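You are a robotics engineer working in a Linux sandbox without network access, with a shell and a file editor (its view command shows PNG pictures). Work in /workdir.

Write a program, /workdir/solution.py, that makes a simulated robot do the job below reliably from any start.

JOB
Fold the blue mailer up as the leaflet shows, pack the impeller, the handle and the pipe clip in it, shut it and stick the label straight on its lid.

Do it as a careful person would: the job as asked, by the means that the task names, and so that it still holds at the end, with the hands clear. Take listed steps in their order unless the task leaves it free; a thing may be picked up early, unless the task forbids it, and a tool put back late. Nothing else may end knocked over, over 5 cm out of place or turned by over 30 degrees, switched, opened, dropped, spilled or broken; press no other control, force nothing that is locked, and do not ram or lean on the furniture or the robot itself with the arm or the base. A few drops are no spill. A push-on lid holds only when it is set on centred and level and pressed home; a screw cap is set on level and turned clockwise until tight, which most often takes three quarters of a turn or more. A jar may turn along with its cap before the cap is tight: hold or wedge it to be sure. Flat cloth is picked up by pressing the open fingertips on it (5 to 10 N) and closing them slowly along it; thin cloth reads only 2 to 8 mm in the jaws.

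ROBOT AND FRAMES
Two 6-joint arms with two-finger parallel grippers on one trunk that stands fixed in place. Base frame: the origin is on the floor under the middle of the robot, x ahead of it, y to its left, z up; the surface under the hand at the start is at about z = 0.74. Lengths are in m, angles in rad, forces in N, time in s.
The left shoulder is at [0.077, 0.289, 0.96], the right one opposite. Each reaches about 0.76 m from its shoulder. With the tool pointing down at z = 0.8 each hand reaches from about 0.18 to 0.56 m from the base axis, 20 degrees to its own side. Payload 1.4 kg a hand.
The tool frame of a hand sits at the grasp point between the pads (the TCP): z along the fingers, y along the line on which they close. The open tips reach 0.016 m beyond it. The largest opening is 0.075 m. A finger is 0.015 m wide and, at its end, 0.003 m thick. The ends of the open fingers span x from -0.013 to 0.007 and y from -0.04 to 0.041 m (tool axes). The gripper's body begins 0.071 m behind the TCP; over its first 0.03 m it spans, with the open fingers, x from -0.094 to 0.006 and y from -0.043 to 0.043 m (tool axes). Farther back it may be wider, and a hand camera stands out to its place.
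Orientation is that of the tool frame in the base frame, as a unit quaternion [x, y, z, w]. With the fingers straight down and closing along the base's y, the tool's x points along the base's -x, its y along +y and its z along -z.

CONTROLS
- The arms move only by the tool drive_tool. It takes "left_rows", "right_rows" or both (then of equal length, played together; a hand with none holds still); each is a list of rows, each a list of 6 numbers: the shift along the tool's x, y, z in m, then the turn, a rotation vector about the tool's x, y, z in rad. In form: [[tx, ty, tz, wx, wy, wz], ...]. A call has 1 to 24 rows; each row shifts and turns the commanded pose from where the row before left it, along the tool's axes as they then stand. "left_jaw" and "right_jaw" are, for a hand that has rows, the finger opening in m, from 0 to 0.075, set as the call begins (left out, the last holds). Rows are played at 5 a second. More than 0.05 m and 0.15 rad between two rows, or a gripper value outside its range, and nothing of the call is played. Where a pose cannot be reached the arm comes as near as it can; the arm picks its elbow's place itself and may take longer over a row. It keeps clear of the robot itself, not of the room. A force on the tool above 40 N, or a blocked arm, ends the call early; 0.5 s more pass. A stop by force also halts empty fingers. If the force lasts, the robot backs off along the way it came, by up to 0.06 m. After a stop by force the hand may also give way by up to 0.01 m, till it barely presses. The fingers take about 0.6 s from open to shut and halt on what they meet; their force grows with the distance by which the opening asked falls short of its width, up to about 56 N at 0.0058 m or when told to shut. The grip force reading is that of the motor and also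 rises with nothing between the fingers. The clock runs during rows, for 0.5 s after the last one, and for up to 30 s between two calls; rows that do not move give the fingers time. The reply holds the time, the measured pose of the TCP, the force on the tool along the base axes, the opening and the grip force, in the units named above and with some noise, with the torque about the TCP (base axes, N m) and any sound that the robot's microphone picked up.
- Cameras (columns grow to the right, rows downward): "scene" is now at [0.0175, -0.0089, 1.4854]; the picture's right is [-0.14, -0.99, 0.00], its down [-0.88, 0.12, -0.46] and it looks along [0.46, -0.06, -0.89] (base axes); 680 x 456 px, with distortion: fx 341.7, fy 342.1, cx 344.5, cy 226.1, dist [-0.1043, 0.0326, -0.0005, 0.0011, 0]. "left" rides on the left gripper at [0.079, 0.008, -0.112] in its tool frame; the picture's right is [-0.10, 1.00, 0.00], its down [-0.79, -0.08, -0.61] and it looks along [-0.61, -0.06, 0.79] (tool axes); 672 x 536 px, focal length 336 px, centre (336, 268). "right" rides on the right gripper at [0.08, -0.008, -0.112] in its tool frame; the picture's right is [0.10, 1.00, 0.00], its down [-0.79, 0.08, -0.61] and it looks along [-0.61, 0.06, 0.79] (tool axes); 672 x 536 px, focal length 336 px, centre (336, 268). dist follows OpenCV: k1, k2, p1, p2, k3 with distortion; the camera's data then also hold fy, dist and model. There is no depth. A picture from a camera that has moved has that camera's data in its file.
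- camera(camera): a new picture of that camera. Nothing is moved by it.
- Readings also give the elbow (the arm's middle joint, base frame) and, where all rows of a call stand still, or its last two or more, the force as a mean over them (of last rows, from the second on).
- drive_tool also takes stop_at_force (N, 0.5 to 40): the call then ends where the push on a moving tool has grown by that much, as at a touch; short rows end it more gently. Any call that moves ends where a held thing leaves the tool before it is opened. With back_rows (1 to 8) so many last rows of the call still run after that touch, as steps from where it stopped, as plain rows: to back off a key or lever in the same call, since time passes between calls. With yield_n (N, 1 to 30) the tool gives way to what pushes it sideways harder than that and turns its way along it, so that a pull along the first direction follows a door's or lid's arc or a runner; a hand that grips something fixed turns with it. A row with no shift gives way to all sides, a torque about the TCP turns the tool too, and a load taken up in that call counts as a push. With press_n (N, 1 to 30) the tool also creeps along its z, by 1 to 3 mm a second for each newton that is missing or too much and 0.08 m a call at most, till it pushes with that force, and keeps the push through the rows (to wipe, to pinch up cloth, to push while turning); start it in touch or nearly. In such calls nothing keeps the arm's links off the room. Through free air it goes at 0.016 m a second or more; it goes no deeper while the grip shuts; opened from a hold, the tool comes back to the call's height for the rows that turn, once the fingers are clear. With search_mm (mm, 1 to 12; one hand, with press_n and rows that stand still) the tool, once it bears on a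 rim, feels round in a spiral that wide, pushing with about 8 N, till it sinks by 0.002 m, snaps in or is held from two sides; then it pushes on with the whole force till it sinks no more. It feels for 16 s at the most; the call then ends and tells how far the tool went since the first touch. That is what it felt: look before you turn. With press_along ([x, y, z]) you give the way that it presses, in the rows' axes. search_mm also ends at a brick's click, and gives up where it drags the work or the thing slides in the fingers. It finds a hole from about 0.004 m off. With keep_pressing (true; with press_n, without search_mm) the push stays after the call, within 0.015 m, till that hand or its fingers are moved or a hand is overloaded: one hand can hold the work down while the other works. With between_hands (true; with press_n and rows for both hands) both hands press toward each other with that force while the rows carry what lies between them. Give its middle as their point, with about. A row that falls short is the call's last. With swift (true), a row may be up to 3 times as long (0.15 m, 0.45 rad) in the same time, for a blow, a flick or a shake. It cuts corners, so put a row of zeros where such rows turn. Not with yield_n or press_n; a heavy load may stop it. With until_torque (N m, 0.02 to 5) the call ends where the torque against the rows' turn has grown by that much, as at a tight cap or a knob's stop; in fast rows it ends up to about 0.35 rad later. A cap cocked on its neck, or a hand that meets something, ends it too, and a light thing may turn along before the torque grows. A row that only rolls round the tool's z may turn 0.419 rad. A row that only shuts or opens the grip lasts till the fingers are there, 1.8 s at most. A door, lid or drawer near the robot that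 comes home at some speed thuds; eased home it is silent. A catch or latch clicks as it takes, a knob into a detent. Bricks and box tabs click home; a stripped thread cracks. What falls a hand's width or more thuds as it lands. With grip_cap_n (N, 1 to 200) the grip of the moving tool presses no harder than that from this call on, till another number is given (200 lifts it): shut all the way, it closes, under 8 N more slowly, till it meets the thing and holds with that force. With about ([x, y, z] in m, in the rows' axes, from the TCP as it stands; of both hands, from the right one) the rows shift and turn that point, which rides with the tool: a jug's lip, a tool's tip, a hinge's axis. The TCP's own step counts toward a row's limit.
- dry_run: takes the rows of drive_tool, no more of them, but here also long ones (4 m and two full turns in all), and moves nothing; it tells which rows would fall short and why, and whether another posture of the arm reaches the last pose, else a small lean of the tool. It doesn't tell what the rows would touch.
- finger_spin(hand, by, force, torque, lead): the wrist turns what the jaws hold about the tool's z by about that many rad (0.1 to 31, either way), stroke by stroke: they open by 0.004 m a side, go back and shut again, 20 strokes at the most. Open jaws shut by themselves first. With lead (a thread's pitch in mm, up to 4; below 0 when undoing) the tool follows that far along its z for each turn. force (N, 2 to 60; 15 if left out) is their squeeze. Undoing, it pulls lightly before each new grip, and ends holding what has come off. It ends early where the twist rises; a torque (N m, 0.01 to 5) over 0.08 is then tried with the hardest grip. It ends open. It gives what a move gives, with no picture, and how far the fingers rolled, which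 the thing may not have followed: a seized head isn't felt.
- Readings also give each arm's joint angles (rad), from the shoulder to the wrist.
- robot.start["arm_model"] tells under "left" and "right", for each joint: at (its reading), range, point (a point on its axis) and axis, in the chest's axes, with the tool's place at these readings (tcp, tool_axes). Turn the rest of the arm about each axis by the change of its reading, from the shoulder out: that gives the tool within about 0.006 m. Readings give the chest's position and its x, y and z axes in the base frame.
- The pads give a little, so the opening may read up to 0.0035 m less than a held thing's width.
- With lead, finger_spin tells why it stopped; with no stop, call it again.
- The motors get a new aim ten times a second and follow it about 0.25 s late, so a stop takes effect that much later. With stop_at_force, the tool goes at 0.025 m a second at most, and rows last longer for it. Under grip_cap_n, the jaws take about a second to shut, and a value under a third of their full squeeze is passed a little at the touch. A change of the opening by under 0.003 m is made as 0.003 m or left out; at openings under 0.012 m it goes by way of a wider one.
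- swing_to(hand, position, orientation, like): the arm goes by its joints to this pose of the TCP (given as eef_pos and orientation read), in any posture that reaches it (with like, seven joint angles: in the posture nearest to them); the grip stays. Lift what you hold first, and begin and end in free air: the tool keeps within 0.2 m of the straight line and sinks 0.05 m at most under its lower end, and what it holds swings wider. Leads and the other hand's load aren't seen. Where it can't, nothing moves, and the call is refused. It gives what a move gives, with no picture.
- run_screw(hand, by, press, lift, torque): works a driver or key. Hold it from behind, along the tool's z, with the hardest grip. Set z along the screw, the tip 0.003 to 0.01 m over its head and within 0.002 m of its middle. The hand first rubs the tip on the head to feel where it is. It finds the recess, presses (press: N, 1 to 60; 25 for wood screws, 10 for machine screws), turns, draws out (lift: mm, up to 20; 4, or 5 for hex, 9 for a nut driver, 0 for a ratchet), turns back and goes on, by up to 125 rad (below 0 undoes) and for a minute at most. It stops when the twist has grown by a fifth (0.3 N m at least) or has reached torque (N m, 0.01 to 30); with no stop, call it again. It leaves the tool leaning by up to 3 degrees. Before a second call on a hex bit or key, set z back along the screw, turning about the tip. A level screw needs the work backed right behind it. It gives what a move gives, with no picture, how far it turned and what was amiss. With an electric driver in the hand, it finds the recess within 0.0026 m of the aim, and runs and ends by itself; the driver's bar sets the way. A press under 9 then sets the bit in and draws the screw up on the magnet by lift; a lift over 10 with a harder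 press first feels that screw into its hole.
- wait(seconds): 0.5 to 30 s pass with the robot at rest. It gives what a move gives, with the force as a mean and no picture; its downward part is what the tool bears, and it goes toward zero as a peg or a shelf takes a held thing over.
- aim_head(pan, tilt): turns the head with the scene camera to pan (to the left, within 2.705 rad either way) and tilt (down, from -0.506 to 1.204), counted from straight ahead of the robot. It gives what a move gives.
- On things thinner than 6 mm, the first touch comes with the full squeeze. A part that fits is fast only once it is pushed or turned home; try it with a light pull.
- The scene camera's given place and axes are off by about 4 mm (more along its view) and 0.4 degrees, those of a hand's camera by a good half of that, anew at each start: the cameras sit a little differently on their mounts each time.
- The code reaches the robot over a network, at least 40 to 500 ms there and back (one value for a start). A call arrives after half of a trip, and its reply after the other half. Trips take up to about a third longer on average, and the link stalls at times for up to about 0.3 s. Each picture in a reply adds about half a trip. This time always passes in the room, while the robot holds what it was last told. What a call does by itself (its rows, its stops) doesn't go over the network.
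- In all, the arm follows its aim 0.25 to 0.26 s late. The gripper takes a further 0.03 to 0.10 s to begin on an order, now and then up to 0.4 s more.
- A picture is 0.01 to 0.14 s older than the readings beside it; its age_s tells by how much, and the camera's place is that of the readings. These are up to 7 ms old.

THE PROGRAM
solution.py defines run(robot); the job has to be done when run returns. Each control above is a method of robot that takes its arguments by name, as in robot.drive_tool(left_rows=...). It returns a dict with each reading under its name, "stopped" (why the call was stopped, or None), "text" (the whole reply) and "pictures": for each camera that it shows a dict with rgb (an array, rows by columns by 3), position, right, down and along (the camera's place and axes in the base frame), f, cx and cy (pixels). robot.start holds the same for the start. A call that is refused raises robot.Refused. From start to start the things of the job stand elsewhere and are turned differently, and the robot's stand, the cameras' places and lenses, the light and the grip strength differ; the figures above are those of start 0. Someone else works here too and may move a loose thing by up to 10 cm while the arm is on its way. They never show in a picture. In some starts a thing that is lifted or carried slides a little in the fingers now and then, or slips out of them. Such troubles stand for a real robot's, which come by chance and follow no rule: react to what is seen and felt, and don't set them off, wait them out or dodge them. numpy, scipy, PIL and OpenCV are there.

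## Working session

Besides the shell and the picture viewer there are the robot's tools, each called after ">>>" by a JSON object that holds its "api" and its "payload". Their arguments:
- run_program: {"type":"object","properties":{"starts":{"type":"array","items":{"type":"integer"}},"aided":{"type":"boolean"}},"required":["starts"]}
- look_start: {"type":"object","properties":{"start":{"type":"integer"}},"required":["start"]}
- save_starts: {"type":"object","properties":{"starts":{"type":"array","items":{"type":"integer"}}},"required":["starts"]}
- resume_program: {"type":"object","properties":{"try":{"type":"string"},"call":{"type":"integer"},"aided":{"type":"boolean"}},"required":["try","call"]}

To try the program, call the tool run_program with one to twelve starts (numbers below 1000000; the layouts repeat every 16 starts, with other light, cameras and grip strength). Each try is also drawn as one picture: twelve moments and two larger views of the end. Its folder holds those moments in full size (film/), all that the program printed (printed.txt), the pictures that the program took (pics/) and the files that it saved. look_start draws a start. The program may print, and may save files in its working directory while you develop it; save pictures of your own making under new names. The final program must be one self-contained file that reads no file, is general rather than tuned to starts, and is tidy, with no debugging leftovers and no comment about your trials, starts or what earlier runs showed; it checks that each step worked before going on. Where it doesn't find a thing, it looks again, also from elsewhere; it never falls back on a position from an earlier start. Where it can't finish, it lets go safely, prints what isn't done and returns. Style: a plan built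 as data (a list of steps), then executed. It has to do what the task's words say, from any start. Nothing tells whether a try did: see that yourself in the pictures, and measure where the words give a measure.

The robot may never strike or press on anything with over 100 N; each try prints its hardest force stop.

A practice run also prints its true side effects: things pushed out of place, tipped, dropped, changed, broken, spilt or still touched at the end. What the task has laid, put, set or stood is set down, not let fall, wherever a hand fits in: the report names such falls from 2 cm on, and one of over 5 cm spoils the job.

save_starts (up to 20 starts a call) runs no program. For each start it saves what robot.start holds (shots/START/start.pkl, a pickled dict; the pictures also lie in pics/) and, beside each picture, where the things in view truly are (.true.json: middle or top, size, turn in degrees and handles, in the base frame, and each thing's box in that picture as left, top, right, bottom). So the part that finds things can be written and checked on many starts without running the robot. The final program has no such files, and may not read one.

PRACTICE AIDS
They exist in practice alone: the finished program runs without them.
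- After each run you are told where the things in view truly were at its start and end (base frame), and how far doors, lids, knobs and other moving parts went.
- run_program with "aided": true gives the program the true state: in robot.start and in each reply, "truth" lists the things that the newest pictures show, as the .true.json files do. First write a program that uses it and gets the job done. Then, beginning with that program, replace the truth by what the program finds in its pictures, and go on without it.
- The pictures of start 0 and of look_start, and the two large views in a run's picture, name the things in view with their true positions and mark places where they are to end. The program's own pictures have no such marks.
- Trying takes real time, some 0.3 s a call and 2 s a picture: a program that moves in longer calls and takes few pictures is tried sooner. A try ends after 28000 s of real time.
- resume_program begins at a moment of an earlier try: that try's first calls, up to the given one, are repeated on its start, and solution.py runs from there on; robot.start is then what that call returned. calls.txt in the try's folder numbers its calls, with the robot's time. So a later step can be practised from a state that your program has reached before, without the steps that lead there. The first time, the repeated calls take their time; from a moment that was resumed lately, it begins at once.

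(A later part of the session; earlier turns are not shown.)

```bash
cd /workdir/src; cat a_geom.py b_arm.py z_dev.py mk.py x/com.py x/all.py
```

```text
"""Fold the blue mailer, pack the three parts, shut it and stick the label on its lid."""
import re
from contextlib import suppress
from functools import partial
from itertools import product

import cv2
import numpy as np
from scipy.ndimage import map_coordinates
from scipy.spatial.distance import cdist
from scipy.spatial.transform import Rotation

DEG = np.pi / 180
MM = 0.001
TABLE = 0.74
UP = np.array([0, 0, 1.0])
HANDS = ("left", "right")
SIGN = {"left": 1, "right": -1}
OTHER = {"left": "right", "right": "left"}


class Trouble(Exception):
    """A step did not go as it should."""


class Slipped(Trouble):
    """Something left the fingers during a move."""


# ---------------------------------------------------------------- poses

def turn(vector):
    return cv2.Rodrigues(np.array(vector, float))[0]


def turn_of(matrix):
    return Rotation.from_matrix(matrix[:3, :3]).as_rotvec()


def about(axis, degrees):
    return turn(np.eye(3)["xyz".index(axis)] * degrees * DEG)


def pose(place=(0, 0, 0), axes=np.eye(3)):
    out = np.eye(4)
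    out[:3, :3], out[:3, 3] = axes, place
    return out


def inverse(m):
    return pose(-m[:3, :3].T @ m[:3, 3], m[:3, :3].T)


def carry(m, points):
    return points @ m[:3, :3].T + m[:3, 3]


def pivot(point, vector):
    return pose(point, turn(vector)) @ pose(-point)


def aim(hand, heading=0, lean=0, side=0):
    """Tool axes, mirrored for the left hand. At zero the fingers point down and close along y.

    heading turns the hand inward, lean points the fingers along the heading, side points them
    across it (inward at heading 0). Degrees."""
    s = -SIGN[hand]
    return about("z", s * heading) @ about("x", s * side) @ about("y", -lean) @ np.diag([-1.0, 1, -1])


def between(a, b, step, swing):
    """Poses from a (left out) to b, at most step metres and swing radians apart."""
    shift, spin = b[:3, 3] - a[:3, 3], turn_of(a[:3, :3].T @ b[:3, :3])
    n = int(max(1, np.ceil(np.linalg.norm(shift) / step), np.ceil(np.linalg.norm(spin) / swing)))
    return [pose(a[:3, 3] + shift * k / n, a[:3, :3] @ turn(spin * k / n)) for k in range(1, n + 1)]


def off_by(a, b):
    """How far two poses are apart over the table, in millimetres and degrees."""
    change = inverse(b) @ a
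    return np.linalg.norm(change[:2, 3]) / MM, abs(turn_of(change)[2]) / DEG


def sin(degrees):
    return np.sin(degrees * DEG)


def cos(degrees):
    return np.cos(degrees * DEG)


# ---------------------------------------------------------------- arms

JOINTS = [0, 1, 3, 4, 5, 6]
CHEST = np.array([0, 0, 0.96])
TIP = pose((0.002, 0, 0.016))
PALM = pose((0.006, 0, -0.068))
STIFFNESS = np.array([80, 80, 80, 10, 10, 10.0])
LAG_UP = np.array([5.7, 15, 12, 8, 9.5, 11.5]) * 1e-3
LAG_DOWN = np.array([-5.7, -21, -14, -13, -10.5, -10.5]) * 1e-3
MOST_GIVE = 0.135
STRAIGHT_ELBOW = 0.3
LEVER = np.array([0.35, 0.4, 0.4, 0.24, 0.18, 0.05])
FINGER = ((0.017, (-0.004, 0.008), (0, 0.004)), (-0.055, (-0.094, 0.009), (0, 0.025)))
HAND = np.array([(x, y, -0.078, 0.013) for x in (-0.083, -0.057, -0.031, -0.005) for y in (-0.032, 0, 0.032)]
                + [(-0.044, 0, -0.115, 0.032), (0.085, 0, -0.122, 0.033), (0.03, 0, -0.125, 0.015)])
ELBOW = np.array([(x, y, z) for x, y in ((-0.035, 0), (0.05, -0.09), (0.1, -0.07), (0.06, 0.02)) for z in (-0.048, 0.048)])
PLINTH = np.array([0.16, 0.848])


class Arm:
    """Kinematics of one arm, and the commands that make up for its soft, rubbing joints."""

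    def __init__(self, hand, start):
        model = start["arm_model"][hand]
        self.hand = hand
        self.home = np.array(model["at"])[JOINTS]
        self.limits = np.array(model["range"])[JOINTS]
        self.limits[2, 0] = STRAIGHT_ELBOW
        self.points = np.array(model["point"])[JOINTS] + CHEST
        self.axes = np.array(model["axis"])[JOINTS]
        self.axes /= np.linalg.norm(self.axes, axis=1)[:, None]
        u, _, v = np.linalg.svd(np.array(model["tool_axes"]).T)
        self.tool = pose(np.array(model["tcp"]) + CHEST, u @ v)
        self.offset = np.zeros(6)
        self.lag_up, self.lag_down = LAG_UP, LAG_DOWN
        self.read(start)
        self.resync()

    def resync(self):
        self.sent, self.wanted = self.q.copy(), self.q.copy()
        self.way, self.load = np.zeros(6), np.zeros(6)

    def chain(self, q):
        """The TCP's pose, and a point and the axis of each joint."""
        m, points, axes = np.eye(4), [], []
        for point, axis, angle in zip(self.points, self.axes, q - self.home):
            points.append(carry(m, point))
            axes.append(m[:3, :3] @ axis)
            m = m @ pivot(point, axis * angle)
        return m @ self.tool, np.array(points), np.array(axes)

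    def jacobian(self, q, at=np.eye(4)):
        m, points, axes = self.chain(q)
        m = m @ at
        return m, np.vstack([np.cross(axes, m[:3, 3] - points).T, axes.T])

    def read(self, reply):
        q = np.array(reply[self.hand + "_joint angles"])[JOINTS]
        m, jac = self.jacobian(q)
        miss = reply[self.hand + "_eef_pos"] - m[:3, 3]
        self.q = q + jac[:3].T @ np.linalg.solve(jac[:3] @ jac[:3].T + 0.03 * np.eye(3), miss)
        self.force = np.array(reply[self.hand + "_force"])
        self.jaw = reply[self.hand + "_gripper_width"]
        self.squeeze = reply[self.hand + "_grasp_force"]

    @property
    def tip(self):
        """Where the fingertips truly are."""
        return self.chain(self.q + self.offset)[0] @ TIP

    @property
    def goal(self):
        """Where the fingertips were last meant to be."""
        return self.chain(self.wanted + self.offset)[0] @ TIP

    def solve(self, target, q):
        """Joint readings near q that put the fingertips at target, or None. At a joint's end the tool leans a little."""
        low, high = (self.limits + [0.06, -0.06]).T
        for k in range(50):
            weight = np.repeat([1, 0.2 if k < 12 else 0.015], 3)
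            m, jac = self.jacobian(q + self.offset, TIP)
            miss = np.r_[target[:3, 3] - m[:3, 3], turn_of(target[:3, :3] @ m[:3, :3].T)]
            if np.linalg.norm(weight * miss) < 3e-5 and k < 12:
                return q
            jac, free = weight[:, None] * jac, np.ones(6)
            for _ in range(2):
                step = np.linalg.solve((jac * free).T @ (jac * free) + 1e-5 * np.eye(6), (jac * free).T @ (weight * miss))
                free *= ~(((q <= low) & (step < 0)) | ((q >= high) & (step > 0)))
            if k > 12 and np.abs(step).max() < 1e-3:
                break
            q = np.clip(q + step * min(1, 0.4 / np.abs(step).max()), low, high)
        return q if np.linalg.norm(miss[:3]) < 1.5 * MM and np.linalg.norm(miss[3:]) < 16 * DEG else None

    def posture(self, target, q=None):
        """Joint readings that put the fingertips exactly at target, found from q or else from scratch, or None."""
        out = target[:3, 3] - self.points[0]
        guesses = [(-SIGN[self.hand] * np.arctan2(out[1], out[0]), 0.5, 1.5, 1.0, 1.57, roll) for roll in (0, 1.4, -1.4)]
        weight = np.repeat([1, 0.2], 3)
        for q in np.array(guesses if q is None else [q]):
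            last = np.inf
            for k in range(25):
                m, jac = self.jacobian(q + self.offset, TIP)
                miss, jac = weight * np.r_[(target - m)[:3, 3], turn_of(target @ inverse(m))], weight[:, None] * jac
                if np.linalg.norm(miss) < 3e-4:
                    return q
                if k > 4 and np.linalg.norm(miss) > 0.9 * last:
                    break
                step, last = np.linalg.solve(jac.T @ jac + 1e-4 * np.eye(6), jac.T @ miss), np.linalg.norm(miss)
                q = np.clip(q + step * min(1, 0.6 / np.abs(step).max()), *(self.limits + [0.06, -0.06]).T)
        return None

    def commands(self, path, forces, contact=TIP):
        """Joint commands that take the fingertips along the path while the hand pushes with the given forces."""
        q, way, out = self.wanted, self.way, []
        for target, force in zip(path, forces):
            before, q = q, self.solve(target, q)
            if q is None:
                raise Trouble(f"the {self.hand} hand can't reach {np.round(target[:3, 3], 3).tolist()}")
            way = np.where(np.abs(q - before) > 4e-4, np.sign(q - before), way)
            lag = (self.lag_up * (1 + way) + self.lag_down * (1 - way)) / 2
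            jac = self.jacobian(q, contact)[1][:3]
            load = jac.T @ force / STIFFNESS
            load /= max(1, np.linalg.norm(jac @ load) / MOST_GIVE)
            out.append(np.clip(q + lag + load, *(self.limits + [0.02, -0.02]).T))
        self.wanted, self.way, self.load = q, way, load
        return out

    def learn(self, before):
        """Note how far each joint trailed, and turn back those that ran too far."""
        lag, miss = self.sent - self.load - self.q, self.wanted - self.q
        slid = (miss * self.way > 0) | ((self.q - before) * self.way > 0.0015)
        up = np.clip(lag, LAG_UP - 0.012, LAG_UP + 0.015)
        down = np.clip(lag, LAG_DOWN - 0.015, LAG_DOWN + 0.012)
        self.lag_up = np.where(slid & (self.way > 0), up, self.lag_up)
        self.lag_down = np.where(slid & (self.way < 0), down, self.lag_down)
        self.way = np.where(np.abs(miss) * LEVER > 0.0004, np.sign(miss), self.way)

    def has_strayed(self):
        """Whether the hand is off its goal, with joints that rest farther from their command than friction explains."""
        lag, miss = self.sent - self.load - self.q, inverse(self.goal) @ self.tip
        is_off = np.linalg.norm(miss[:3, 3]) > 2.5 * MM or np.linalg.norm(turn_of(miss)) > 3 * DEG
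        return is_off and np.maximum(lag - LAG_UP, LAG_DOWN - lag).max() > 0.022

    def spring(self, q, miss):
        """The push of fingertips that are kept off their aim by miss."""
        jac = self.jacobian(q, TIP)[1][:3]
        return np.linalg.solve(jac @ (jac / STIFFNESS).T, miss)

    def shortfall(self):
        """By how much the fingertips push harder than was allowed for."""
        return self.spring(self.q, (self.goal - self.tip)[:3, 3])

    def step(self, a, b):
        m = inverse(self.chain(a)[0]) @ self.chain(b)[0]
        return np.r_[m[:3, 3], turn_of(m)]

    def balls(self, q, jaw):
        """Middles and radii of balls that stand for the arm and the hand, but for the fingertips."""
        m, points, axes = self.chain(q + self.offset)
        fingers = [(0.004 - k * 1.25 * d, s * (jaw / 2 + 0.2 * d), 0.016 - d, 0.003 + 0.07 * d)
                   for d in (0.025, 0.04, 0.055, 0.07) for k in (0, 0.33, 0.67, 1) for s in (1, -1)]
        hand = np.vstack([fingers, HAND])
        links = [np.linspace(a, b, n) for a, b, n in zip(points[1:], points[2:], (6, 8, 3, 3))]
        links = np.vstack(links + [points[k] + np.outer((1, -1), axes[k]) * 0.027 for k in (3, 4)])
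        return np.vstack([carry(m, hand[:, :3]), links]), np.r_[hand[:, 3], np.full(len(links), 0.037)]

    def hulls(self):
        """Corner points of the convex parts of the hand and the arm."""
        m, points, axes = self.chain(self.q + self.offset)
        parts = [[(x, s * (self.jaw / 2 + y), z) for z, xs, ys in FINGER for x in xs for y in ys] for s in (1, -1)]
        half = max(0.046, self.jaw / 2 + 0.026)
        parts.append([(x, y, z) for x in (-0.094, 0.01) for y in (-half, half) for z in (-0.1, -0.053)])
        parts = [carry(m, np.array(part)) for part in parts]
        ball = np.array([(x, y, z) for x in (-1, 1) for y in (-1, 1) for z in (-1, 1)]) * 0.033
        ends = [carry(m, np.array([-0.044, 0, -0.1])), *points[:0:-1]]
        parts += [np.vstack([a + ball, b + ball]) for a, b in zip(ends, ends[1:])]
        along = (points[3] - points[2]) / np.linalg.norm(points[3] - points[2])
        parts.append(np.vstack([points[2] + ELBOW @ [along, np.cross(axes[2], along), axes[2]], points[3] + ball]))
        lens = carry(m, np.array([0.085, 0, -0.12]))
        return parts, np.vstack([lens + 0.7 * ball, ends[0] + 0.5 * ball])



# ---- dev harness
import pickle, traceback, zlib, base64, time
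import builtins
LOG=open('log.txt','w')
def print(*a):
    builtins.print(*a,file=LOG,flush=True)
    if MOCK or str(a[0]).startswith(('EXC','END')): builtins.print(*a)
MOCK=False
np.set_printoptions(precision=1, suppress=True, linewidth=200)
TN={'front wall':'front','back wall':'back','lid':'lid','tuck flap':'tuck'}
for _s in HANDS: TN.update({f'{_s} outer wall':f'{_s} outer',f'{_s} wall top':f'{_s} top',f'{_s} inner wall':f'{_s} inner',f'{_s} front ear':f'{_s} front ear',f'{_s} back ear':f'{_s} back ear',f'{_s} lid wing':f'{_s} wing'})
def short(n): return ''.join(w[0] for w in n.split()) if ' ' in n else n
class DevRig(Rig):
    seed=False; clicks=0
    def __init__(s,robot):
        super().__init__(robot); s.truth={}; s.n=0; s.t=0; s.fresh={}; s.note(robot.start)
    def note(s,r):
        s.t=r.get('t',s.t)
        if r.get('truth'): s.fresh={}
        for t in r.get('truth',[]):
            s.truth[t['name']]=t
            if t['name'][12:] in TN and 'now' in t: s.fresh[TN[t['name'][12:]]]=t['now']
        T={t['name']:t for t in r.get('truth',[])}
        if T and 'blue mailer' not in T and 'blue mailer lid' in T and abs(T['blue mailer lid'].get('now',0)-90)<5 and 'blue mailer front wall' in T:
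            c,f=(np.array(T['blue mailer '+n]['centre']) for n in('lid','front wall')); s.truth['blue mailer']=dict(centre=c,yaw=round(np.arctan2(*(c-f)[1::-1])/DEG)-90,tilt=0)
        x=[l for l in r['text'].split('\n') if l and not l.startswith(('left_','right_','chest','head','t:','taken')) and 'joints allow' not in l and 'stops so far' not in l]
        if x or r['stopped']: print('  !!',s.n,str(x)[:170])
    def call(s,control,**a):
        r=super().call(control,**a); s.n+=1; s.note(r)
        if control=='camera': s.pic=r['pictures'][a['camera']]
        return r
    def state(rig): return dict(arms={h:rig.arms[h].__dict__ for h in HANDS},mailer={n:v for n,v in rig.mailer.__dict__.items() if n!='arms'},things={t.name:t.pose for t in (*rig.parts.values(),rig.label)},pinch=getattr(rig,'pinch',None) and rig.pinch.__dict__,rig={n:v for n,v in rig.__dict__.items() if n not in('robot','pic','arms','mailer','parts','label','pinch')})
    def reseed(s,pos=False):
        m=s.truth['blue mailer']; k=s.mailer
        d=np.r_[m['centre'][:2],(m['yaw']+90)*DEG]-k.x[:3]
        if pos or np.abs(d[:2]).max()>0.012 or abs(d[2])>3*DEG: k.x[:3]+=d; k.shaken(4,1.5)
        for n,a in s.fresh.items(): k.expect(n,a,1.5)
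    def picture(s,c,*h):
        if s.seed: s.reseed()
        v=super().picture(c,*h); s.view=None
        pickle.dump((c,s.pic,s.state(),s.fresh),open(f'look{s.n:03d}.pkl','wb'))
        return v
    def look(s,c,*h):
        n=s.n+1
        try: super().look(c,*h)
        finally:
            j,a,k,m=s.odd
            if j>0.012 or a<0.87 or k<0.55*m: print(f'  look{n} {c} {k}/{m} jump {j*1e3:.0f} agree {a:.2f}')
    def measure(s,name,likely,*a):
        r=super().measure(name,likely,*a); s.show(f"  measure {name} likely {likely:.0f} -> {'None' if r is None else '%.1f+-%.1f'%(r,s.mailer.doubt(name))} true {s.fresh.get(name,'?')}"); return r
    def show(s,tag,*hs):
        o=f'{tag} #{s.n} '
        for h in hs: o+=f"{h[0]}:{s.where(h)} F{np.round(s.arms[h].force@s.mailer.frame[:3,:3]).astype(int)} j{s.arms[h].jaw*1000:.1f}/{getattr(s.arms[h],'squeeze',0):.0f} "
        m=s.truth.get('blue mailer')
        b=m and (round(m['centre'][0]*500),round(m['centre'][1]*500),m['yaw'],m['tilt'],*np.round(s.mailer.x[:2]*300))
        if m and b!=s.__dict__.get('lastbox'): s.lastbox=b; o+=f"box({m['centre'][0]*1000:.0f},{m['centre'][1]*1000:.0f},{m['yaw']+90:.0f}{',t%d'%m['tilt'] if m['tilt'] else ''}) "+f"e({s.mailer.x[0]*1e3-m['centre'][0]*1e3:.0f},{s.mailer.x[1]*1e3-m['centre'][1]*1e3:.0f},{s.mailer.x[2]/DEG-m['yaw']-90:.0f}) "
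        said=s.__dict__.setdefault('said',{}); new={n:a for n,a in sorted(s.fresh.items()) if abs(a-said.get(n,0))>1.5}; said.update(new)
        o+=' '.join(f'{short(n)}={a:.0f}' for n,a in new.items())
        print(o)
def restore(st,robot=None):
    rig=DevRig.__new__(DevRig); rig.robot=robot
    rig.arms={h:Arm.__new__(Arm) for h in HANDS}; rig.mailer=Tracker.__new__(Tracker)
    for h in HANDS: rig.arms[h].__dict__.update(st['arms'][h]); rig.arms[h].limits[2,0]=STRAIGHT_ELBOW
    rig.taken_from=rig.pinch=None; rig.mailer.holder=None; rig.mailer.laden={'base'} if st['rig'].get('stage',0)>34 else set(); rig.mailer.settled=set(st['rig'].get('locked',()))|{n for n in CREASES if 'ear' in n and st['mailer']['x'][ANGLE[n]]>80*DEG}; rig.home=(*st['mailer']['x'][:2],st['mailer']['x'][2]/DEG); rig.mailer.__dict__.update(st['mailer'],arms=rig.arms); rig.parts,rig.label=make_parts(),make_label(); rig.__dict__.update(st['rig'])
    for t in (*rig.parts.values(),rig.label): t.pose=st.get('things',{}).get(t.name)
    if st.get('pinch'): rig.pinch=Pinch.__new__(Pinch); rig.pinch.__dict__.update(st['pinch'])
    rig.mailer.seen_at={h:v if type(v) is tuple else (v,rig.arms[h].load) for h,v in rig.mailer.seen_at.items()}; return rig
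class Stop(BaseException): pass
def stop(rig): raise Stop
def run(robot):
    global recover
    k0=0
    if RESUME:
        opts=[(*pickle.loads(zlib.decompress(base64.b64decode(b))),k) for b,k in RESUME]
        k0,st,k=min(opts,key=lambda o:abs(o[1]['rig']['t']-robot.start['t'])); rig=restore(st,robot); k0=k0 if k is None else k
    else: rig=DevRig(robot)
    if type(robot).__name__=='Mock': robot.attach(rig)
    skip=[k0]; rig.stage=k0
    def wrap(k,f):
        def step(rig,*a):
            if k<skip[0]: return
            skip[0]=0; rig.stage=k; rig.step=f.__name__
            print('==',k,f.__name__,*[x for x in a if len(str(x))<12],f'@{rig.n} t={rig.t:.0f}',*[f'{h[0]}-res {(m.sent-m.q-m.load)*1e3}' for h,m in rig.arms.items() if np.abs(m.sent-m.q-m.load).max()>0.042])
            pickle.dump((k,rig.state()),open(f'ck{rig.n}.pkl','wb'))
            try: f(rig,*a)
            except Trouble as e:
                print('EXC',k,f'@{rig.n}',str(e)[:110],[f.name for f in traceback.extract_tb(e.__traceback__)][1:4]); raise
        return step
    count=iter(range(999)); plan=[(aim,[(wrap(next(count),f),*a) for f,*a in steps]) for aim,steps in DEV]
    try: carry_out(rig,plan)
    except Stop: pass
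    except Exception as e: print('EXC',repr(e),[(f.name,f.lineno) for f in traceback.extract_tb(e.__traceback__)][1:])
    print('END',rig.stage,rig.n)
def upto(name,nth=0,extra=()):
    "PLAN cut before the nth step of that name"
    out=[]
    for aim,steps in PLAN:
        for i,(f,*a) in enumerate(steps):
            if f.__name__==name:
                if nth==0: return out+[(aim,steps[:i]+list(extra)+[(stop,)])]
                nth-=1
        out.append((aim,steps))
def _lab(s):
    if 'label' not in s.truth: return ''
    t=s.truth['label']; m=s.truth['blue mailer']; p=carry(inverse(pose((*m['centre'][:2],TABLE),about('z',m['yaw']+90))),np.array(t['centre']))*1e3
    return f"L{p.round()} yaw{t['yaw']-m['yaw']:.0f} t{t['tilt']} z{t.get('foot_top_z')} f{s.truth.get('label feeder',{}).get('centre')}"
DevRig.lab=_lab
def _part(s,p):
    p=s.parts[p] if type(p) is str else p; s.last=p.name
    if p.name not in s.truth: return ''
    t=s.truth[p.name]; c=np.array(t['centre']); m=s.truth['blue mailer']; b=carry(inverse(pose((*m['centre'][:2],TABLE),about('z',m['yaw']+90))),c)*1e3
    return f"T{(b if abs(b[1])<100 else c*1e3).round()} y{t['yaw']:.0f} t{t['tilt']} "+(f"e{(p.pose[:2,3]-c[:2])*1e3}" if p.pose is not None else '')
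DevRig.part=_part
#!/usr/bin/env python3
"mk.py exp.py [run:start:call[:step] ...]: build a dev solution (FULL=1: with the debug pictures), optionally resuming; mk.py clean: the final program"
import sys,glob,zlib,base64,pickle,os,py_compile
os.chdir('/workdir/src'); sys.path.insert(0,'.'); from strip import source
if sys.argv[1]=='clean':
    open('../solution.py','w').write(source('clean')); py_compile.compile('../solution.py',doraise=True); sys.exit()
s=source('full' if os.environ.get('FULL') else 'lean')+open('z_dev.py').read()+open('x/com.py').read()+open(sys.argv[1]).read()
r=[]
for a in sys.argv[2:]:
    n,st,call,*k=a.split(':'); d=f'../runs/{int(n):03d}_start{st}'; b=open(f'{d}/ck{call}.pkl','rb').read(); r.append((base64.b64encode(zlib.compress(b)),int(k[0]) if k else None))
    print('resume',os.path.basename(d),pickle.loads(b)[1]['rig']['n'],'step',pickle.loads(b)[0])
open('../solution.py','w').write(s+f'\nRESUME={r!r}\n'); py_compile.compile('../solution.py',doraise=True)

DevRig.hts=lambda s:' '.join(f"{n}{(s.truth.get('blue mailer'+(' '+k if k else ''),{}).get('centre',[0,0,0.74])[2]-0.74)*1e3:.0f}" for n,k in(('li','left inner wall'),('lo','left outer wall'),('b',''),('ro','right outer wall'),('ri','right inner wall')))
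DEV=PLAN
```

```bash
cd /workdir/src; sed -n 1,330p f_fold.py
```

```text
# ---------------------------------------------------------------- folding

ELASTIC, KEPT = 13, 0.63
YIELD = {"front": 0.14, "back": 0.14, "lid": 0.13, "tuck": 0.12}


def settles(top):
    """The angle that a crease keeps after it was held at top degrees."""
    return max(0, KEPT * (top - ELASTIC))


def raised(target, mm):
    return pose(UP * mm * MM) @ target


def beside(rig, hand, target, x, y, z):
    """The target shifted along the mailer's axes, by mm, with y counted toward the hand's own side."""
    return pose(rig.along(x, SIGN[hand] * y, z) * MM) @ target


def park(rig, hand):
    """Take a hand up, and out of the head camera's way."""
    here = rig.arms[hand].goal
    if here[2, 3] < 0.9:
        rig.move(hand, raised(here, (0.9 - here[2, 3]) / MM))
    rig.travel(hand, pose((0.3, SIGN[hand] * 0.42, 1.05), aim(hand, -20, 25)))


def is_down(rig, hand):
    return rig.where(hand)[2] < 100


def hold(rig, hand, x, y, attitude, force=24, z=3, over=None):
    """Press the card to the table. A hand that is over it already needs no new look."""
    def place(up):
        return rig.spot(hand, x, y, z + up, *attitude)

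    if over is None:
        rig.move(hand, [place(125 - z), place(42)], jaw=0)
        rig.look(hand)
    else:
        rig.move(hand, place(over))
    rig.move(hand, place(7), settle=2)
    rig.move(hand, place(0), step=3, force=-4 * UP)
    rig.move(hand, place(0), force=-force * UP)
    rig.mailer.shaken(1.5, 0.5)
    rig.show("hold", hand)


def let_go(rig, hand, rise=100):
    here = rig.arms[hand].goal
    rig.move(hand, here, force=-4 * UP)
    rig.move(hand, raised(here, 12), step=4)
    rig.move(hand, raised(here, rise))
    rig.mailer.shaken(2, 0.7)


class Arc:
    """The way of a fingertip round a crease: x, y on the flat blank, off mm outside the card.

    The hand's attitude, and the fingertip's drift (mm) along x, may depend on the crease's angle."""

    def __init__(self, rig, hand, name, x, y, off, attitude, drift=np.zeros_like):
        self.rig, self.hand, self.name, self.attitude, self.drift = rig, hand, name, attitude, drift
        self.local = np.array([x, y, -off]) * MM
        panel = PANELS[name]
        self.out = np.cross(UP, panel.axis)
        self.radius = (self.local - panel.point) @ self.out
        self.bias = np.zeros(3)

    def place(self, degrees, beyond=0):
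        local = self.local + (self.out * beyond + (self.drift(degrees), 0, 0)) * MM
        point = carry(self.rig.mailer.posed(self.name, degrees), local)
        axes = aim(self.hand, *self.attitude(degrees)) if callable(self.attitude) else self.attitude
        return pose(point + self.bias, self.rig.mailer.frame[:3, :3] @ axes)

    def push(self, degrees, inward=0):
        axes = self.rig.mailer.posed(self.name, degrees)[:3, :3]
        torque = YIELD.get(self.name, 0.045) * np.clip(degrees / ELASTIC, 0, 1)
        return axes @ (UP * torque / self.radius - self.out * inward)

    def polar(self):
        """How far the fingertip is beyond its place (mm), and the crease's angle that it stands for."""
        tip = carry(inverse(self.rig.mailer.posed(self.name, 0)), self.rig.arms[self.hand].tip[:3, 3] - self.bias)
        tip -= PANELS[self.name].point
        angle = (np.arctan2(tip[2], tip @ self.out) - np.arctan2(self.local[2], self.radius)) / DEG
        return (np.hypot(tip[2], tip @ self.out) - np.hypot(self.local[2], self.radius)) / MM, (angle + 90) % 360 - 90

    def follow(self, start, top, inward=0, stride=22):
        """Push the panel round to top degrees, making up for the arm's give on the way."""
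        shift, aimed, now = np.zeros(3), start, start
        for _ in range(int((top - start) / stride) + 7):
            angles = np.linspace(aimed, min(top, now + np.clip(0.6 * (top - now), 5, stride)), 5)[1:]
            aimed = angles[-1]
            self.rig.move(self.hand, [pose(shift) @ self.place(a) for a in angles], step=6,
                          force=[self.push(a, inward) for a in angles])
            miss = (self.place(aimed) - self.rig.arms[self.hand].tip)[:3, 3]
            if inward:
                radial = self.rig.mailer.posed(self.name, aimed)[:3, :3] @ self.out
                miss -= radial * (miss @ radial)
            shift = np.clip(shift + 0.7 * miss, -0.025, 0.025)
            beyond, now = self.polar()
            self.rig.mailer.expect(self.name, now, 8)
            if VERBOSE: self.rig.picture("scene"); self.rig.picture(self.hand); self.rig.show(f"   arc {aimed:.0f} now {now:.0f} b{beyond:.0f}", self.hand)
            if now > top - 1.5 or beyond < -12:
                break
        self.rig.show(f"  arc {aimed:.0f} now {now:.0f} b{beyond:.0f} shift{shift*1e3}", self.hand)
        return now

    def back_to(self, start, end):
        angles = np.linspace(start, end, 2 + int(abs(start - end) / 8))[1:]
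        self.rig.mailer.expect(self.name, max(end, settles(start)), 8)
        self.rig.move(self.hand, [self.place(a) for a in angles], step=10)


VERBOSE = 0


def prise_wing(rig, hand, press=7):
    """Lift a lid wing by pressing on its edge, so that it stays a little off the table."""
    wing = hand + " wing"
    if rig.mailer.angle("back") > 12:
        return
    hold(rig, OTHER[hand], 140, 10, (60, 30, 0))
    arc = Arc(rig, hand, wing, 192, SIGN[hand] * 135.7, 0, aim(hand, 0, 18))
    for top in (21, 25, 30, 35):
        rig.move(hand, [raised(arc.place(0, 10), 70), raised(arc.place(0, 10), 20)], jaw=0, settle=1)
        rig.look(hand)
        rig.move(hand, raised(arc.place(0, 7), 5), settle=2)
        rig.move(hand, raised(arc.place(0, 7), -1), step=2, force=-2 * UP)
        ramp = np.linspace(0.15, 1, 7)
        rig.move(hand, [raised(arc.place(0, 7 - 9 * k), -1) for k in ramp],
                 force=[arc.push(0, press * k) - 2 * UP for k in ramp])
        arc.bias = (rig.arms[hand].tip - arc.place(0))[:3, 3] + UP * 1.5 * MM
        rig.show("edge", hand)
        reached = arc.follow(0, top, press, 12)
        arc.bias = np.zeros(3)
        rig.wait(2)
        rig.move(hand, [arc.place(reached - 3, 16), scoop(rig, hand, 186, 152, 28, 66)], step=7, jaw=0)
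        rig.mailer.shaken(2, 1)
        kept = rig.measure(wing, 8, -2, 30, hand, "scene")
        if kept is not None and kept > 4.8:
            return let_go(rig, OTHER[hand], 40)
    raise Trouble("the lid's wing doesn't come off the table")


def scoop(rig, hand, x, y, z, side):
    """The pose that has the tip of the open hand's lower pad at this place."""
    return rig.spot(hand, x, y, z, 0, 18, side) @ pose((0, -SIGN[hand] * 37.5 * MM, 0))


def lift_back(rig, hand):
    """Slide the lower finger under the wing and the lid, and lift them till the back wall keeps an angle."""
    s = SIGN[hand]
    if rig.mailer.angle("back") > 12:
        return
    hold(rig, OTHER[hand], 22, 22, (90, 12, -34), over=20)
    rig.move(hand, scoop(rig, hand, 186, 152, 22, 66), jaw=75, settle=1)
    rig.look(hand)
    rig.move(hand, scoop(rig, hand, 186, 146, 7, 66), settle=2)
    rig.move(hand, [scoop(rig, hand, 186, y, z, 66) for y, z in ((144, 2), (120, 2))], step=4, force=-1.5 * UP)
    rig.call("camera", camera=hand); rig.show("in", hand)
    rig.move(hand, [scoop(rig, hand, 186, y, z, 67) for y, z in ((105, 6), (85, 8), (64, 9))], step=5,
             force=[rig.along(0, -s * f, 0.5) for f in (0.5, 1, 1.5)])
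    rig.call("camera", camera=hand); rig.show("root", hand)
    angles = np.array([10, 20, 32, 44, 54])
    arc = [scoop(rig, hand, 56.5 + 130 * cos(a), 64, 130 * sin(a), min(84, 67 + a)) for a in angles]
    rig.move(hand, arc, step=6, force=[rig.along(-sin(a), -s * 0.5, cos(a)) * min(1.3, a / 12) for a in angles])
    rig.call("camera", camera=hand); rig.show("up", hand)
    rig.wait(3)
    rig.move(hand, [arc[2], scoop(rig, hand, 182, 70, 28, 76), scoop(rig, hand, 182, 165, 28, 72)], step=10)
    rig.mailer.shaken(3, 1.5)
    rig.mailer.expect("lid", 2, 3)
    rig.mailer.expect(hand + " wing", 8, 4)
    kept = rig.measure("back", 21, 0, 45, "scene", hand)
    if kept is None or kept < 12:
        raise Trouble("the back wall doesn't come off the table")


def lean_of_lid(rig):
    """The angle at which the tuck flap stands from the back crease."""
    return rig.mailer.angle("back") + rig.mailer.angle("lid") * 2 / 3


def behind_lid(rig, hand, lean):
    """Put the fingertips behind the tuck flap, from the side. Returns their way round the back crease."""
    def attitude(a):
        return np.interp(a, [90, 140], [0, 12]), np.interp(a, [90, 140], [lean, 8]), np.interp(a, [90, 140], [72, 52])

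    arc = Arc(rig, hand, "back", 258, SIGN[hand] * 58, 15, attitude)
    start = lean_of_lid(rig) - 2
    rig.move(hand, [beside(rig, hand, arc.place(start), -20, 110, 30), beside(rig, hand, arc.place(start), 0, 36, 16)],
             jaw=0, settle=1)
    rig.look(hand)
    start = min(start, lean_of_lid(rig) - 2)
    rig.move(hand, arc.place(start), step=10, settle=1)
    return arc, start


def leave_lid(rig, hand, arc, reached):
    """Let the back wall spring back, and see where it stays."""
    arc.back_to(reached, 72)
    rig.move(hand, [beside(rig, hand, arc.place(72), 0, 75, 30), rig.spot(hand, 30, 230, 190, 0, 10, 40)])
    rig.mailer.expect("lid", 1, 3)
    return rig.measure("back", 86, 60, 102, "scene", hand)


def press_back(rig, hand, arc, start, top):
    """Lay the back wall over the base and press near its crease. Returns the angle that it keeps."""
    arc.follow(start, 142, stride=25)
    way = [Arc(rig, hand, "back", x, SIGN[hand] * y, off, aim(hand, *posture)) for x, y, off, posture in
           ((225, 52, 10, (25, 8, 40)), (185, 46, 6, (45, 10, 25)), (150, 42, 4, (65, 12, 10)), (112, 40, 3, (75, 12, 0)))]
    root = way[-1]
    rig.move(hand, [part.place(a) for part, a in zip(way, (139, 134, 129, 123))], step=10,
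             force=[part.push(135, 0.5) for part in way])
    rig.call("camera", camera=hand); rig.show(f"root {root.polar()[0]:.0f} {root.polar()[1]:.0f}", hand)
    for angle in (113, 106, 100):
        if root.polar()[0] > 16:
            rig.move(hand, [root.place(angle, 15), root.place(angle)], step=10)
            rig.show(f"inward {angle} {root.polar()[0]:.0f}", hand)
    rig.move(hand, [root.place(a) for a in (127, 137)], step=5, force=root.push(135))
    press = 3
    for _ in range(7):
        rig.move(hand, root.place(top), step=3, force=press * root.push(top) * root.radius / YIELD["back"], rest=8)
        rig.show(f"press {press:.1f} polar {root.polar()[1]:.1f}", hand)
        short = top - root.polar()[1]
        press = np.clip(press + (0.3 * (short + 1) if short > 1 else -1.2), 0, 13)
    rig.move(hand, [part.place(125) for part in (*way[::-1], arc)], step=12)
    for side in HANDS:
        rig.mailer.expect(side + " back ear", -10, 9)
    return leave_lid(rig, hand, arc, 125)


def raise_back(rig, hand):
    """Push the back wall up by the tuck flap, and press its crease till it stays upright."""
    other, top = OTHER[hand], 145.5
    if is_down(rig, other):
        arc, start = behind_lid(rig, hand, 15)
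        arc.back_to(arc.follow(start, 92, stride=25), 40)
        let_go(rig, other, 50)
        hold(rig, other, 20, 148, (0, 4, 25), force=18)
        start = 40
    else:
        hold(rig, other, 20, 148, (0, 4, 25), force=18)
        arc, start = behind_lid(rig, hand, 15)
    kept = press_back(rig, hand, arc, start, top)
    for least in (84.5, 84, 82):
        if kept is not None and kept < least:
            top = min(164, top + 87.5 - kept)
            kept = press_back(rig, hand, *behind_lid(rig, hand, 15), top)
    let_go(rig, other, 110)
    if kept is None or kept < 78:
        raise Trouble("the back wall doesn't stay upright")


def flatten_wing(rig, hand):
    """Pinch the wing and the lid together, so that the wing clears the side wall later on."""
    def place(out):
        grip = pose(np.array([190, SIGN[hand] * (68 + out), out / 12]) * MM, about("y", 90) @ aim(hand, 90, 55))
        return rig.mailer.poses["lid"] @ grip

    rig.move(hand, [raised(place(110), 30), place(85)], jaw=50, settle=1)
    rig.look(hand)
    rig.move(hand, place(0), step=12, settle=1)
    rig.move(hand, place(0), jaw=0, rest=8)
    rig.call("camera", camera=hand); rig.show("pinched", hand)
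    rig.move(hand, place(0), jaw=40, rest=3)
    rig.move(hand, [place(85), raised(place(120), 30)], step=15)
    rig.mailer.shaken(2, 1)
    rig.mailer.expect("back", rig.mailer.angle("back"), 4)
    rig.measure(hand + " wing", 4, -8, 20, hand, "scene")


def right_back(rig, hand):
    """Undo the lean that the back wall has taken, but no more, or the lid's wing is in the side wall's way."""
    for least, top in ((84, 92), (84, 97), (78, 103)):
        if lean_of_lid(rig) >= least:
            return
        arc, start = behind_lid(rig, hand, np.interp(lean_of_lid(rig), [25, 60], [45, 25]))
        leave_lid(rig, hand, arc, arc.follow(start, top))


def grip_place(hand, y, radius, lean):
    """The fingertips' pose on the flat front wall, for a grip from its free edge."""
    return pose(np.array([-56.5 - radius, SIGN[hand] * y, 0]) * MM, about("y", -90) @ aim(hand, 90, lean))


def swing_front(rig, hand, grip, start, end, press=3):
    """Turn the gripped front wall about its crease, the table bearing the base."""
    angles = np.linspace(start, end, 2 + int(abs(end - start) / 8))[1:]
    rig.move(hand, [rig.mailer.posed("front", a) @ grip for a in angles], force=-press * UP, step=10)
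    rig.mailer.expect("front", end, 3)


def raise_front(rig, hand):
    """Rock the blank back by its lid, take the front wall out of the air and fold it on the table."""
    other, back = OTHER[hand], rig.mailer.angle("back")
    if rig.mailer.angle("front") > 40:
        return
    lid = Arc(rig, other, "back", 222, SIGN[other] * 10, -5, lambda a: (35, 45, -20))
    grip = grip_place(hand, 45, 36, 32)
    fork = beside(rig, hand, rig.mailer.posed("front", 58) @ grip, -12, 0, 15)
    rig.move(other, [raised(lid.place(back + 24), 10), lid.place(back + 7)], settle=1)
    rig.move(hand, [beside(rig, hand, fork, -32, out, up) for out, up in ((20, 50), (0, 12))], jaw=56, settle=1)
    rig.look(hand)
    rig.move(other, [lid.place(back - a, -a / 4) for a in (0, 10, 20, 30, 40)], step=7)
    rig.call("camera", camera=hand); rig.show("tipped", other)
    rig.move(hand, fork, step=8, settle=1)
    rig.call("camera", camera=hand); rig.show("fork", hand)
    rig.move(hand, fork, jaw=18)
    rig.move(other, [lid.place(back - a) for a in (30, 15, 0, -12)], step=12)
    rig.move(hand, fork, jaw=0, rest=4)
    rig.call("camera", camera=hand); rig.show("shut", hand)
    rig.move(other, rig.spot(other, 40, 210, 200, 0, 10, 30))
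    rig.move(hand, rig.mailer.posed("front", 58) @ grip, force=-3 * UP, step=5)
    rig.call("camera", camera=hand); rig.show("down", hand)
    swing_front(rig, hand, grip, 58, 102)
    rig.wait(5)
    rig.call("camera", camera="scene"); rig.show("over", hand)
    swing_front(rig, hand, grip, 102, 60, 1)
    rig.move(hand, rig.arms[hand].goal, jaw=30, rest=3)
    rig.mailer.shaken(10, 4)
    rig.mailer.expect("back", back - 16, 6)
    kept = rig.measure("front", 55, -5, 80, "scene", hand)
    if kept is None or kept < 40:
        raise Trouble("the front wall doesn't stay up")


def hold_front(rig, hand, y=25, lean=35):
    """Take the front wall by its faces and hold it upright on the table."""
```

```bash
cd /workdir/src; sed -n 330,611p f_fold.py
```

```text
    """Take the front wall by its faces and hold it upright on the table."""
    grip, start = grip_place(hand, y, 38, lean), max(58, rig.mailer.angle("front"))

    def place(back):
        return rig.mailer.posed("front", start) @ grip @ pose((0, 0, -back * MM))

    rig.move(hand, place(55), jaw=40, settle=1)
    rig.look(hand)
    rig.move(hand, place(0), step=10, settle=1)
    rig.move(hand, place(0), jaw=0, rest=4)
    if rig.arms[hand].jaw < MM:
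        raise Trouble("the fingers have missed the front wall")
    swing_front(rig, hand, grip, start, max(85, start), 4)
    bear_down(rig, hand, 10)
    rig.mailer.shaken(4, 2)
    for camera in (hand, "scene"):
        rig.look(camera)
        if rig.mailer.doubt("front") > 3.5:
            rig.mailer.expect("front", max(85, start), 3)
    rig.mailer.ride(hand)
    rig.show("held", hand)


def right_front(rig, hand):
    """Bring the held front wall quite upright, so that its ear lies low."""
    now = rig.mailer.angle("front")
    upright = np.clip(now + 4, 80, max(now, 89)) if rig.mailer.doubt("front") < 1 else now + 4
    change = rig.mailer.posed("front", upright) @ inverse(rig.mailer.poses["front"])
    rig.mailer.ride(None)
    rig.move(hand, change @ rig.arms[hand].goal, force=-8 * UP)
    rig.mailer.ride(hand)
    rig.mailer.expect("front", 88, 2)
    rig.mailer.shaken(2, 1)
    rig.show("front righted", hand)


def survey(rig, hand):
    """Take the hand's camera over its side of the box."""
    rig.move(hand, [rig.spot(hand, x, y, 135, 90, 12, -10) for x, y in ((-35, 165), (-8, 100))])


def fold_ear(rig, hand, wall):
    """Swing an ear into the box and on, until it rests along the side."""
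    def attitude(b):
        if wall == "front":
            return np.interp(b, [0, 30], [75, 90]), 50, np.interp(b, [0, 30, 125, 150], [-12, 0, 0, 8])
        return np.interp(b, [30, 100], [0, -25]), np.interp(b, [30, 100], [7, 0]), np.interp(b, [30, 100], [54, 62])

    def drift(b):
        return np.interp(b, [-15, 45, 95, 150], [-8, 8, 12, 2]) if wall == "back" else 0

    arc = Arc(rig, hand, f"{hand} {wall} ear", -92 if wall == "front" else 76, SIGN[hand] * 122, 6, attitude, drift)
    top, kept = 148, rig.mailer.angle(arc.name)
    if arc.name in rig.mailer.settled:
        return
    rig.mailer.expect(arc.name, kept, 7 if wall == "back" else 4)
    for attempt in range(4):
        if attempt and wall == "back":
            right_back(rig, hand)
        start = min(40, kept - 24)
        rig.move(hand, [beside(rig, hand, arc.place(start), 0, 48, up) for up in (80, 15)], jaw=0, settle=1)
        rig.look(hand)
        start = min(start, rig.mailer.angle(arc.name) - 22)
        rig.show(f"  ear at {rig.mailer.angle(arc.name):.0f} was {kept:.0f} true {rig.fresh.get(arc.name)}")
        rig.move(hand, arc.place(start), step=10, settle=1)
        reached = arc.follow(start, top)
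        rig.wait(6)
        arc.back_to(reached, 60)
        rig.move(hand, [raised(arc.place(55, 30), 10), raised(arc.place(55, 55), 60)])
        survey(rig, hand)
        rig.mailer.shaken(2, 1)
        if wall == "back" and "back" not in rig.mailer.settled:
            rig.mailer.expect(arc.name, 70, 30)
            rig.measure("back", 72, 15, 100, hand, "scene")
        kept = rig.measure(arc.name, settles(reached), -42, 110, hand, "scene")
        if kept is None:
            kept = settles(reached) if rig.mailer.angle("back") > 62 else 50
        if kept > 80:
            return rig.mailer.settle(arc.name, kept, 3)
        top = np.clip(reached + 8, top, 160)
    raise Trouble(f"the {arc.name} springs back to {kept:.0f} degrees")


def bear_down(rig, hand, force):
    rig.move(hand, rig.arms[hand].goal, force=-force * UP)


def astride(rig, hand, y, z, jaw, side):
    """The pose that has the outer of the two fingertips at y, z beside the box."""
    place = rig.spot(hand, np.interp(z, [20, 55], [23, -4]), y, z, 0, np.interp(z, [20, 55], [46, 36]), side)
    return place @ pose((0, -SIGN[hand] * jaw / 2 * MM, 0))


WIPE = ((57, 48, 26, 4), (56, 38, 14, 4), (50, 34, 2, 4), (40, 32, 0, 3.5), (28, 30, 0, 3), (20, 30, 0, 2.5), (19, 30, 0, 2))


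def wipe_wall(rig, hand):
    """With the outer finger backing the outer wall, wipe the inner wall down and against it."""
    shift, arm = np.zeros(3), rig.arms[hand]
    for name, degrees, within in (("outer", 50, 6), ("top", 45, 15), ("inner", 35, 25)):
        rig.mailer.expect(f"{hand} {name}", degrees, within)
    for z, jaw, side, inward in WIPE:
        target = astride(rig, hand, 91, z, jaw, side)
        for again in (True, z > 45, False):
            rig.move(hand, pose(shift) @ target, step=4, swing=4, force=rig.along(0, -SIGN[hand] * inward, -inward), jaw=jaw)
            miss = (target - arm.tip)[:3, 3]
            shift = np.clip(shift + 0.6 * (miss - rig.along(0, 1, 0) * (miss @ rig.along(0, 1, 0))), -0.02, 0.02)
            rig.call("camera", camera=hand); rig.show(f"wipe {z} {jaw} {shift*1e3}", hand)
            if z == WIPE[0][0] or miss[2] > -6.5 * MM:
                break
            if not again:
                leave_wall(rig, hand)
                raise Trouble(f"the {hand} inner wall doesn't go down")


def leave_wall(rig, hand):
    rig.move(hand, astride(rig, hand, 104, 36, 50, 5), jaw=50, step=6)
    rig.move(hand, [astride(rig, hand, y, z, 75, side) for y, z, side in ((115, 56, 25), (145, 56, 50), (185, 90, 55))],
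             jaw=75, step=12)
    rig.call("camera", camera=hand); rig.show(f"left", hand)


def on_wall(rig, hand, total, lean, side, jaw=0):
    """The pose that has the inner finger on the inner wall, at total degrees from flat."""
    s, curl = SIGN[hand], max(0, total - 90) / 2
    point = carry(rig.mailer.posed(hand + " inner", curl, curl, min(90, total)), np.array([-4, s * 203, -3]) * MM)
    axes = rig.mailer.frame[:3, :3] @ aim(hand, 0, lean, side)
    return pose(point + axes[:, 1] * s * (jaw / 2 + 2) * MM, axes)


def lift_wall(rig, hand, edge, roll):
    """Roll the held box about a line, edge mm to the holder's side, reach under its flat side wall and bend that up."""
    s, other, outer = SIGN[hand], OTHER[hand], hand + " outer"

    def rolled(degrees):
        return frame @ pivot(np.array([0, -s * edge * MM, 0]), (s * degrees * DEG, 0, 0)) @ inverse(frame) @ held

    for attempt in range(4):
        if rig.mailer.angle(outer) > 17:
            return
        if attempt == 3:
            raise Trouble(f"the {outer} wall doesn't come off the table")
        rig.move(hand, rig.spot(hand, -32, 250, 25, 0, 15, 54), jaw=0, settle=1)
        rig.look(hand)
        bear_down(rig, other, 3)
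        held, frame, grip = rig.arms[other].goal, rig.mailer.frame, rig.arms[other].q
        rig.mailer.ride(None)
        rig.move(other, [raised(rolled(roll * k / 3), 3 * k * attempt) for k in (1, 2, 3)], force=-UP, swing=3)
        rig.call("camera", camera=hand); rig.call("camera", camera="scene"); rig.show(f"rolled {turn_of(rig.arms[other].tip@inverse(held))@frame[:3,:3]/DEG} {rig.hts()}", hand, other)
        rig.move(hand, [rig.spot(hand, -32, 208, 25, 0, 15, 54), rig.spot(hand, -8, 185, 45, 0, 15, 64)], step=12)
        rig.call("camera", camera=hand); rig.show("under", hand)
        rig.move(other, [rolled(roll * k / 3) for k in (2, 1, 0)], force=-4 * UP, swing=3)
        rig.mailer.holder, rig.mailer.held_at = other, grip
        for force in (15, 8):
            bear_down(rig, other, force)
        rig.mailer.shaken(3, 1)
        way = [on_wall(rig, hand, total, lean, side) for total, lean, side in ((35, 15, 64), (50, 20, 64), (68, 30, 60))]
        rig.move(hand, way, step=9, force=rig.along(0, -s * 0.7, 0.5), rest=10)
        rig.call("camera", camera=hand); rig.show("lifted", hand, other)
        rig.move(hand, [way[1], way[0], rig.spot(hand, -8, 250, 55, 0, 15, 64), rig.spot(hand, 0, 245, 160, 0, 10, 40)])
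        if "back" not in rig.mailer.settled:
            rig.mailer.expect("back", rig.mailer.angle("back") - 3, 4)
        rig.measure(outer, 30, -5, 60, hand, "scene")
        rig.look("scene")


def curl_wall(rig, hand):
    """Raise a side's outer wall and roll its inner wall over the ears."""
    s = SIGN[hand]
    if rig.mailer.angle(hand + " top") + rig.mailer.angle(hand + " inner") > 45:
        rig.move(hand, [astride(rig, hand, 185, z, 60, 52) for z in (110, 50)], jaw=60, settle=1)
        rig.look(hand)
        return rig.move(hand, [astride(rig, hand, y, z, 60, side) for y, z, side in ((140, 46, 48), (115, 54, 42), (92, 57, 36))],
                        step=6, force=rig.along(0, -s * 1.5, -0.5))
    rig.move(hand, rig.spot(hand, -8, 245, 34, 0, 15, 58), jaw=0, settle=1)
    rig.look(hand)
    rig.move(hand, [rig.spot(hand, -8, 205, 34, 0, 15, 58), rig.spot(hand, -4, 185, 45, 0, 15, 64)], step=12)
    rig.move(hand, [on_wall(rig, hand, *stage) for stage in ((35, 15, 64), (50, 20, 64), (70, 30, 60), (88, 36, 55))],
             step=9, force=rig.along(0, -s * 0.7, 0.5))
    rig.call("camera", camera=hand); rig.show("up", hand)
    rig.move(hand, on_wall(rig, hand, 92, 36, 52, 60), step=10)
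    rig.move(hand, on_wall(rig, hand, 100, 36, 52, 60), jaw=60, step=4, rest=3)
    rig.move(hand, [on_wall(rig, hand, total, 36, side, 60) for total, side in ((130, 45), (158, 36))],
             step=6, force=rig.along(0, -s * 1.5, -1))


def seat_wall(rig, hand, down, clicks):
    """Pinch the inner wall to the outer one, and ease the pinch while the palm presses the ridge, up to so many clicks."""
    arm = rig.arms[hand]
    for up in (3, 4, 4):
        rig.move(hand, raised(arm.tip, up), jaw=0, grip_cap_n=32, force=rig.along(0, -SIGN[hand], 1), rest=9)
        rig.call("camera", camera=hand); rig.show(f"close", hand)
        if arm.jaw < 12 * MM:
            break
    if arm.jaw < 4.5 * MM:
        leave_wall(rig, hand)
        for name in ("top", "inner"):
            rig.mailer.expect(f"{hand} {name}", 3, 10)
        rig.measure(hand + " outer", 3, -5, 95, hand, "scene")
        raise Trouble(f"the {hand} wall isn't between the fingers")
    seat = raised(arm.tip, -6)
    with suppress(Trouble):
        rig.move(hand, [seat] * 3, force=[-down * k * UP for k in (0.3, 0.7, 1)], contact=PALM, rest=4)
        rig.show(f"press {down}", hand)
        for jaw in (13, 0, 13, 0, 13):
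            rig.move(hand, seat, force=-down * UP, contact=PALM, jaw=jaw, grip_cap_n=200 if jaw else 32, rest=6)
            rig.call("camera", camera=hand); rig.show(f"eased {jaw}", hand)
            if jaw and rig.clicks >= clicks:
                break
    with suppress(Trouble):
        rig.move(hand, raised(seat, 6), jaw=20, grip_cap_n=200)


def lock_wall(rig, hand):
    """Seat a side wall till both of its tabs click. One that clicks late still sits high, and is seated once more."""
    clicks = rig.clicks + 2
    for attempt, down in enumerate((20, 22, 23, 24)):
        seat_wall(rig, hand, down, clicks)
        if rig.clicks >= clicks:
            if attempt:
                seat_wall(rig, hand, down, clicks)
            for name in ("front", "back", *(f"{hand} {name}" for name in ("outer", "top", "inner", "front ear", "back ear"))):
                rig.mailer.settle(name, 89.5, 1)
            return
    leave_wall(rig, hand)
    rig.mailer.expect(f"{hand} inner", 65, 10)
    raise Trouble(f"the tabs of the {hand} wall didn't click")


def hold_wall(rig, hand):
    """Hold the box by a locked side wall, which the fingers may be astride already, and tip it onto its floor."""
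    if rig.mailer.holder == hand:
        return
    if not is_down(rig, hand):
        return grip_wall(rig, hand)
    rig.mailer.ride(None)
    rig.move(hand, pose(raised(rig.arms[hand].tip, 5)[:3, 3], astride(rig, hand, 85, 20, 0, -2)[:3, :3]), jaw=7, rest=5)
    bear_down(rig, hand, 6)
    rig.mailer.ride(hand)
    rig.show("wall held", hand)


def let_wall_go(rig, hand):
    if not is_down(rig, hand):
        return
    if rig.mailer.holder == hand:
        rig.mailer.ride(None)
    here = rig.arms[hand].tip
    rig.move(hand, here, jaw=32, rest=3)
    rig.move(hand, raised(here, 22), step=6)
    rig.move(hand, [beside(rig, hand, here, -25, 0, 66), beside(rig, hand, here, -50, 110, 120)], step=15)
    rig.mailer.shaken(4, 2)


def let_front_go(rig, hand):
    here = rig.arms[hand].goal
    if not is_down(rig, hand):
        return
    if rig.mailer.holder == hand:
        rig.mailer.ride(None)
    rig.move(hand, here, jaw=30, rest=3)
    rig.move(hand, [here @ pose((0, 0, -0.06)), rig.spot(hand, -20, 170, 150, 80, 15, -10)])
    rig.mailer.shaken(4, 2)
    rig.mailer.expect("front", *((87, 3) if "front" in rig.mailer.settled else (55, 6)))
    rig.look(hand)
    rig.look("scene")


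def carry_box(rig, hand, x, y, yaw=0):
    """Slide the held box to a place on the table."""
    rig.home, goal = (x, y, yaw), pose((x, y, TABLE), about("z", yaw))
    for _ in range(2):
        change = goal @ inverse(rig.mailer.frame)
        rig.move(hand, raised(change @ rig.arms[hand].goal, 2), step=10, swing=4, loaded=True)
        rig.move(hand, raised(rig.arms[hand].goal, -2), force=-8 * UP, loaded=True)
        rig.mailer.shaken(3, 1.5)
        rig.look("scene")
        rig.show("carried", hand)
        if rig.is_home(12, 4):
            return
    if not rig.is_home(25, 8):
        raise Trouble("the box doesn't go along with the hand")
```

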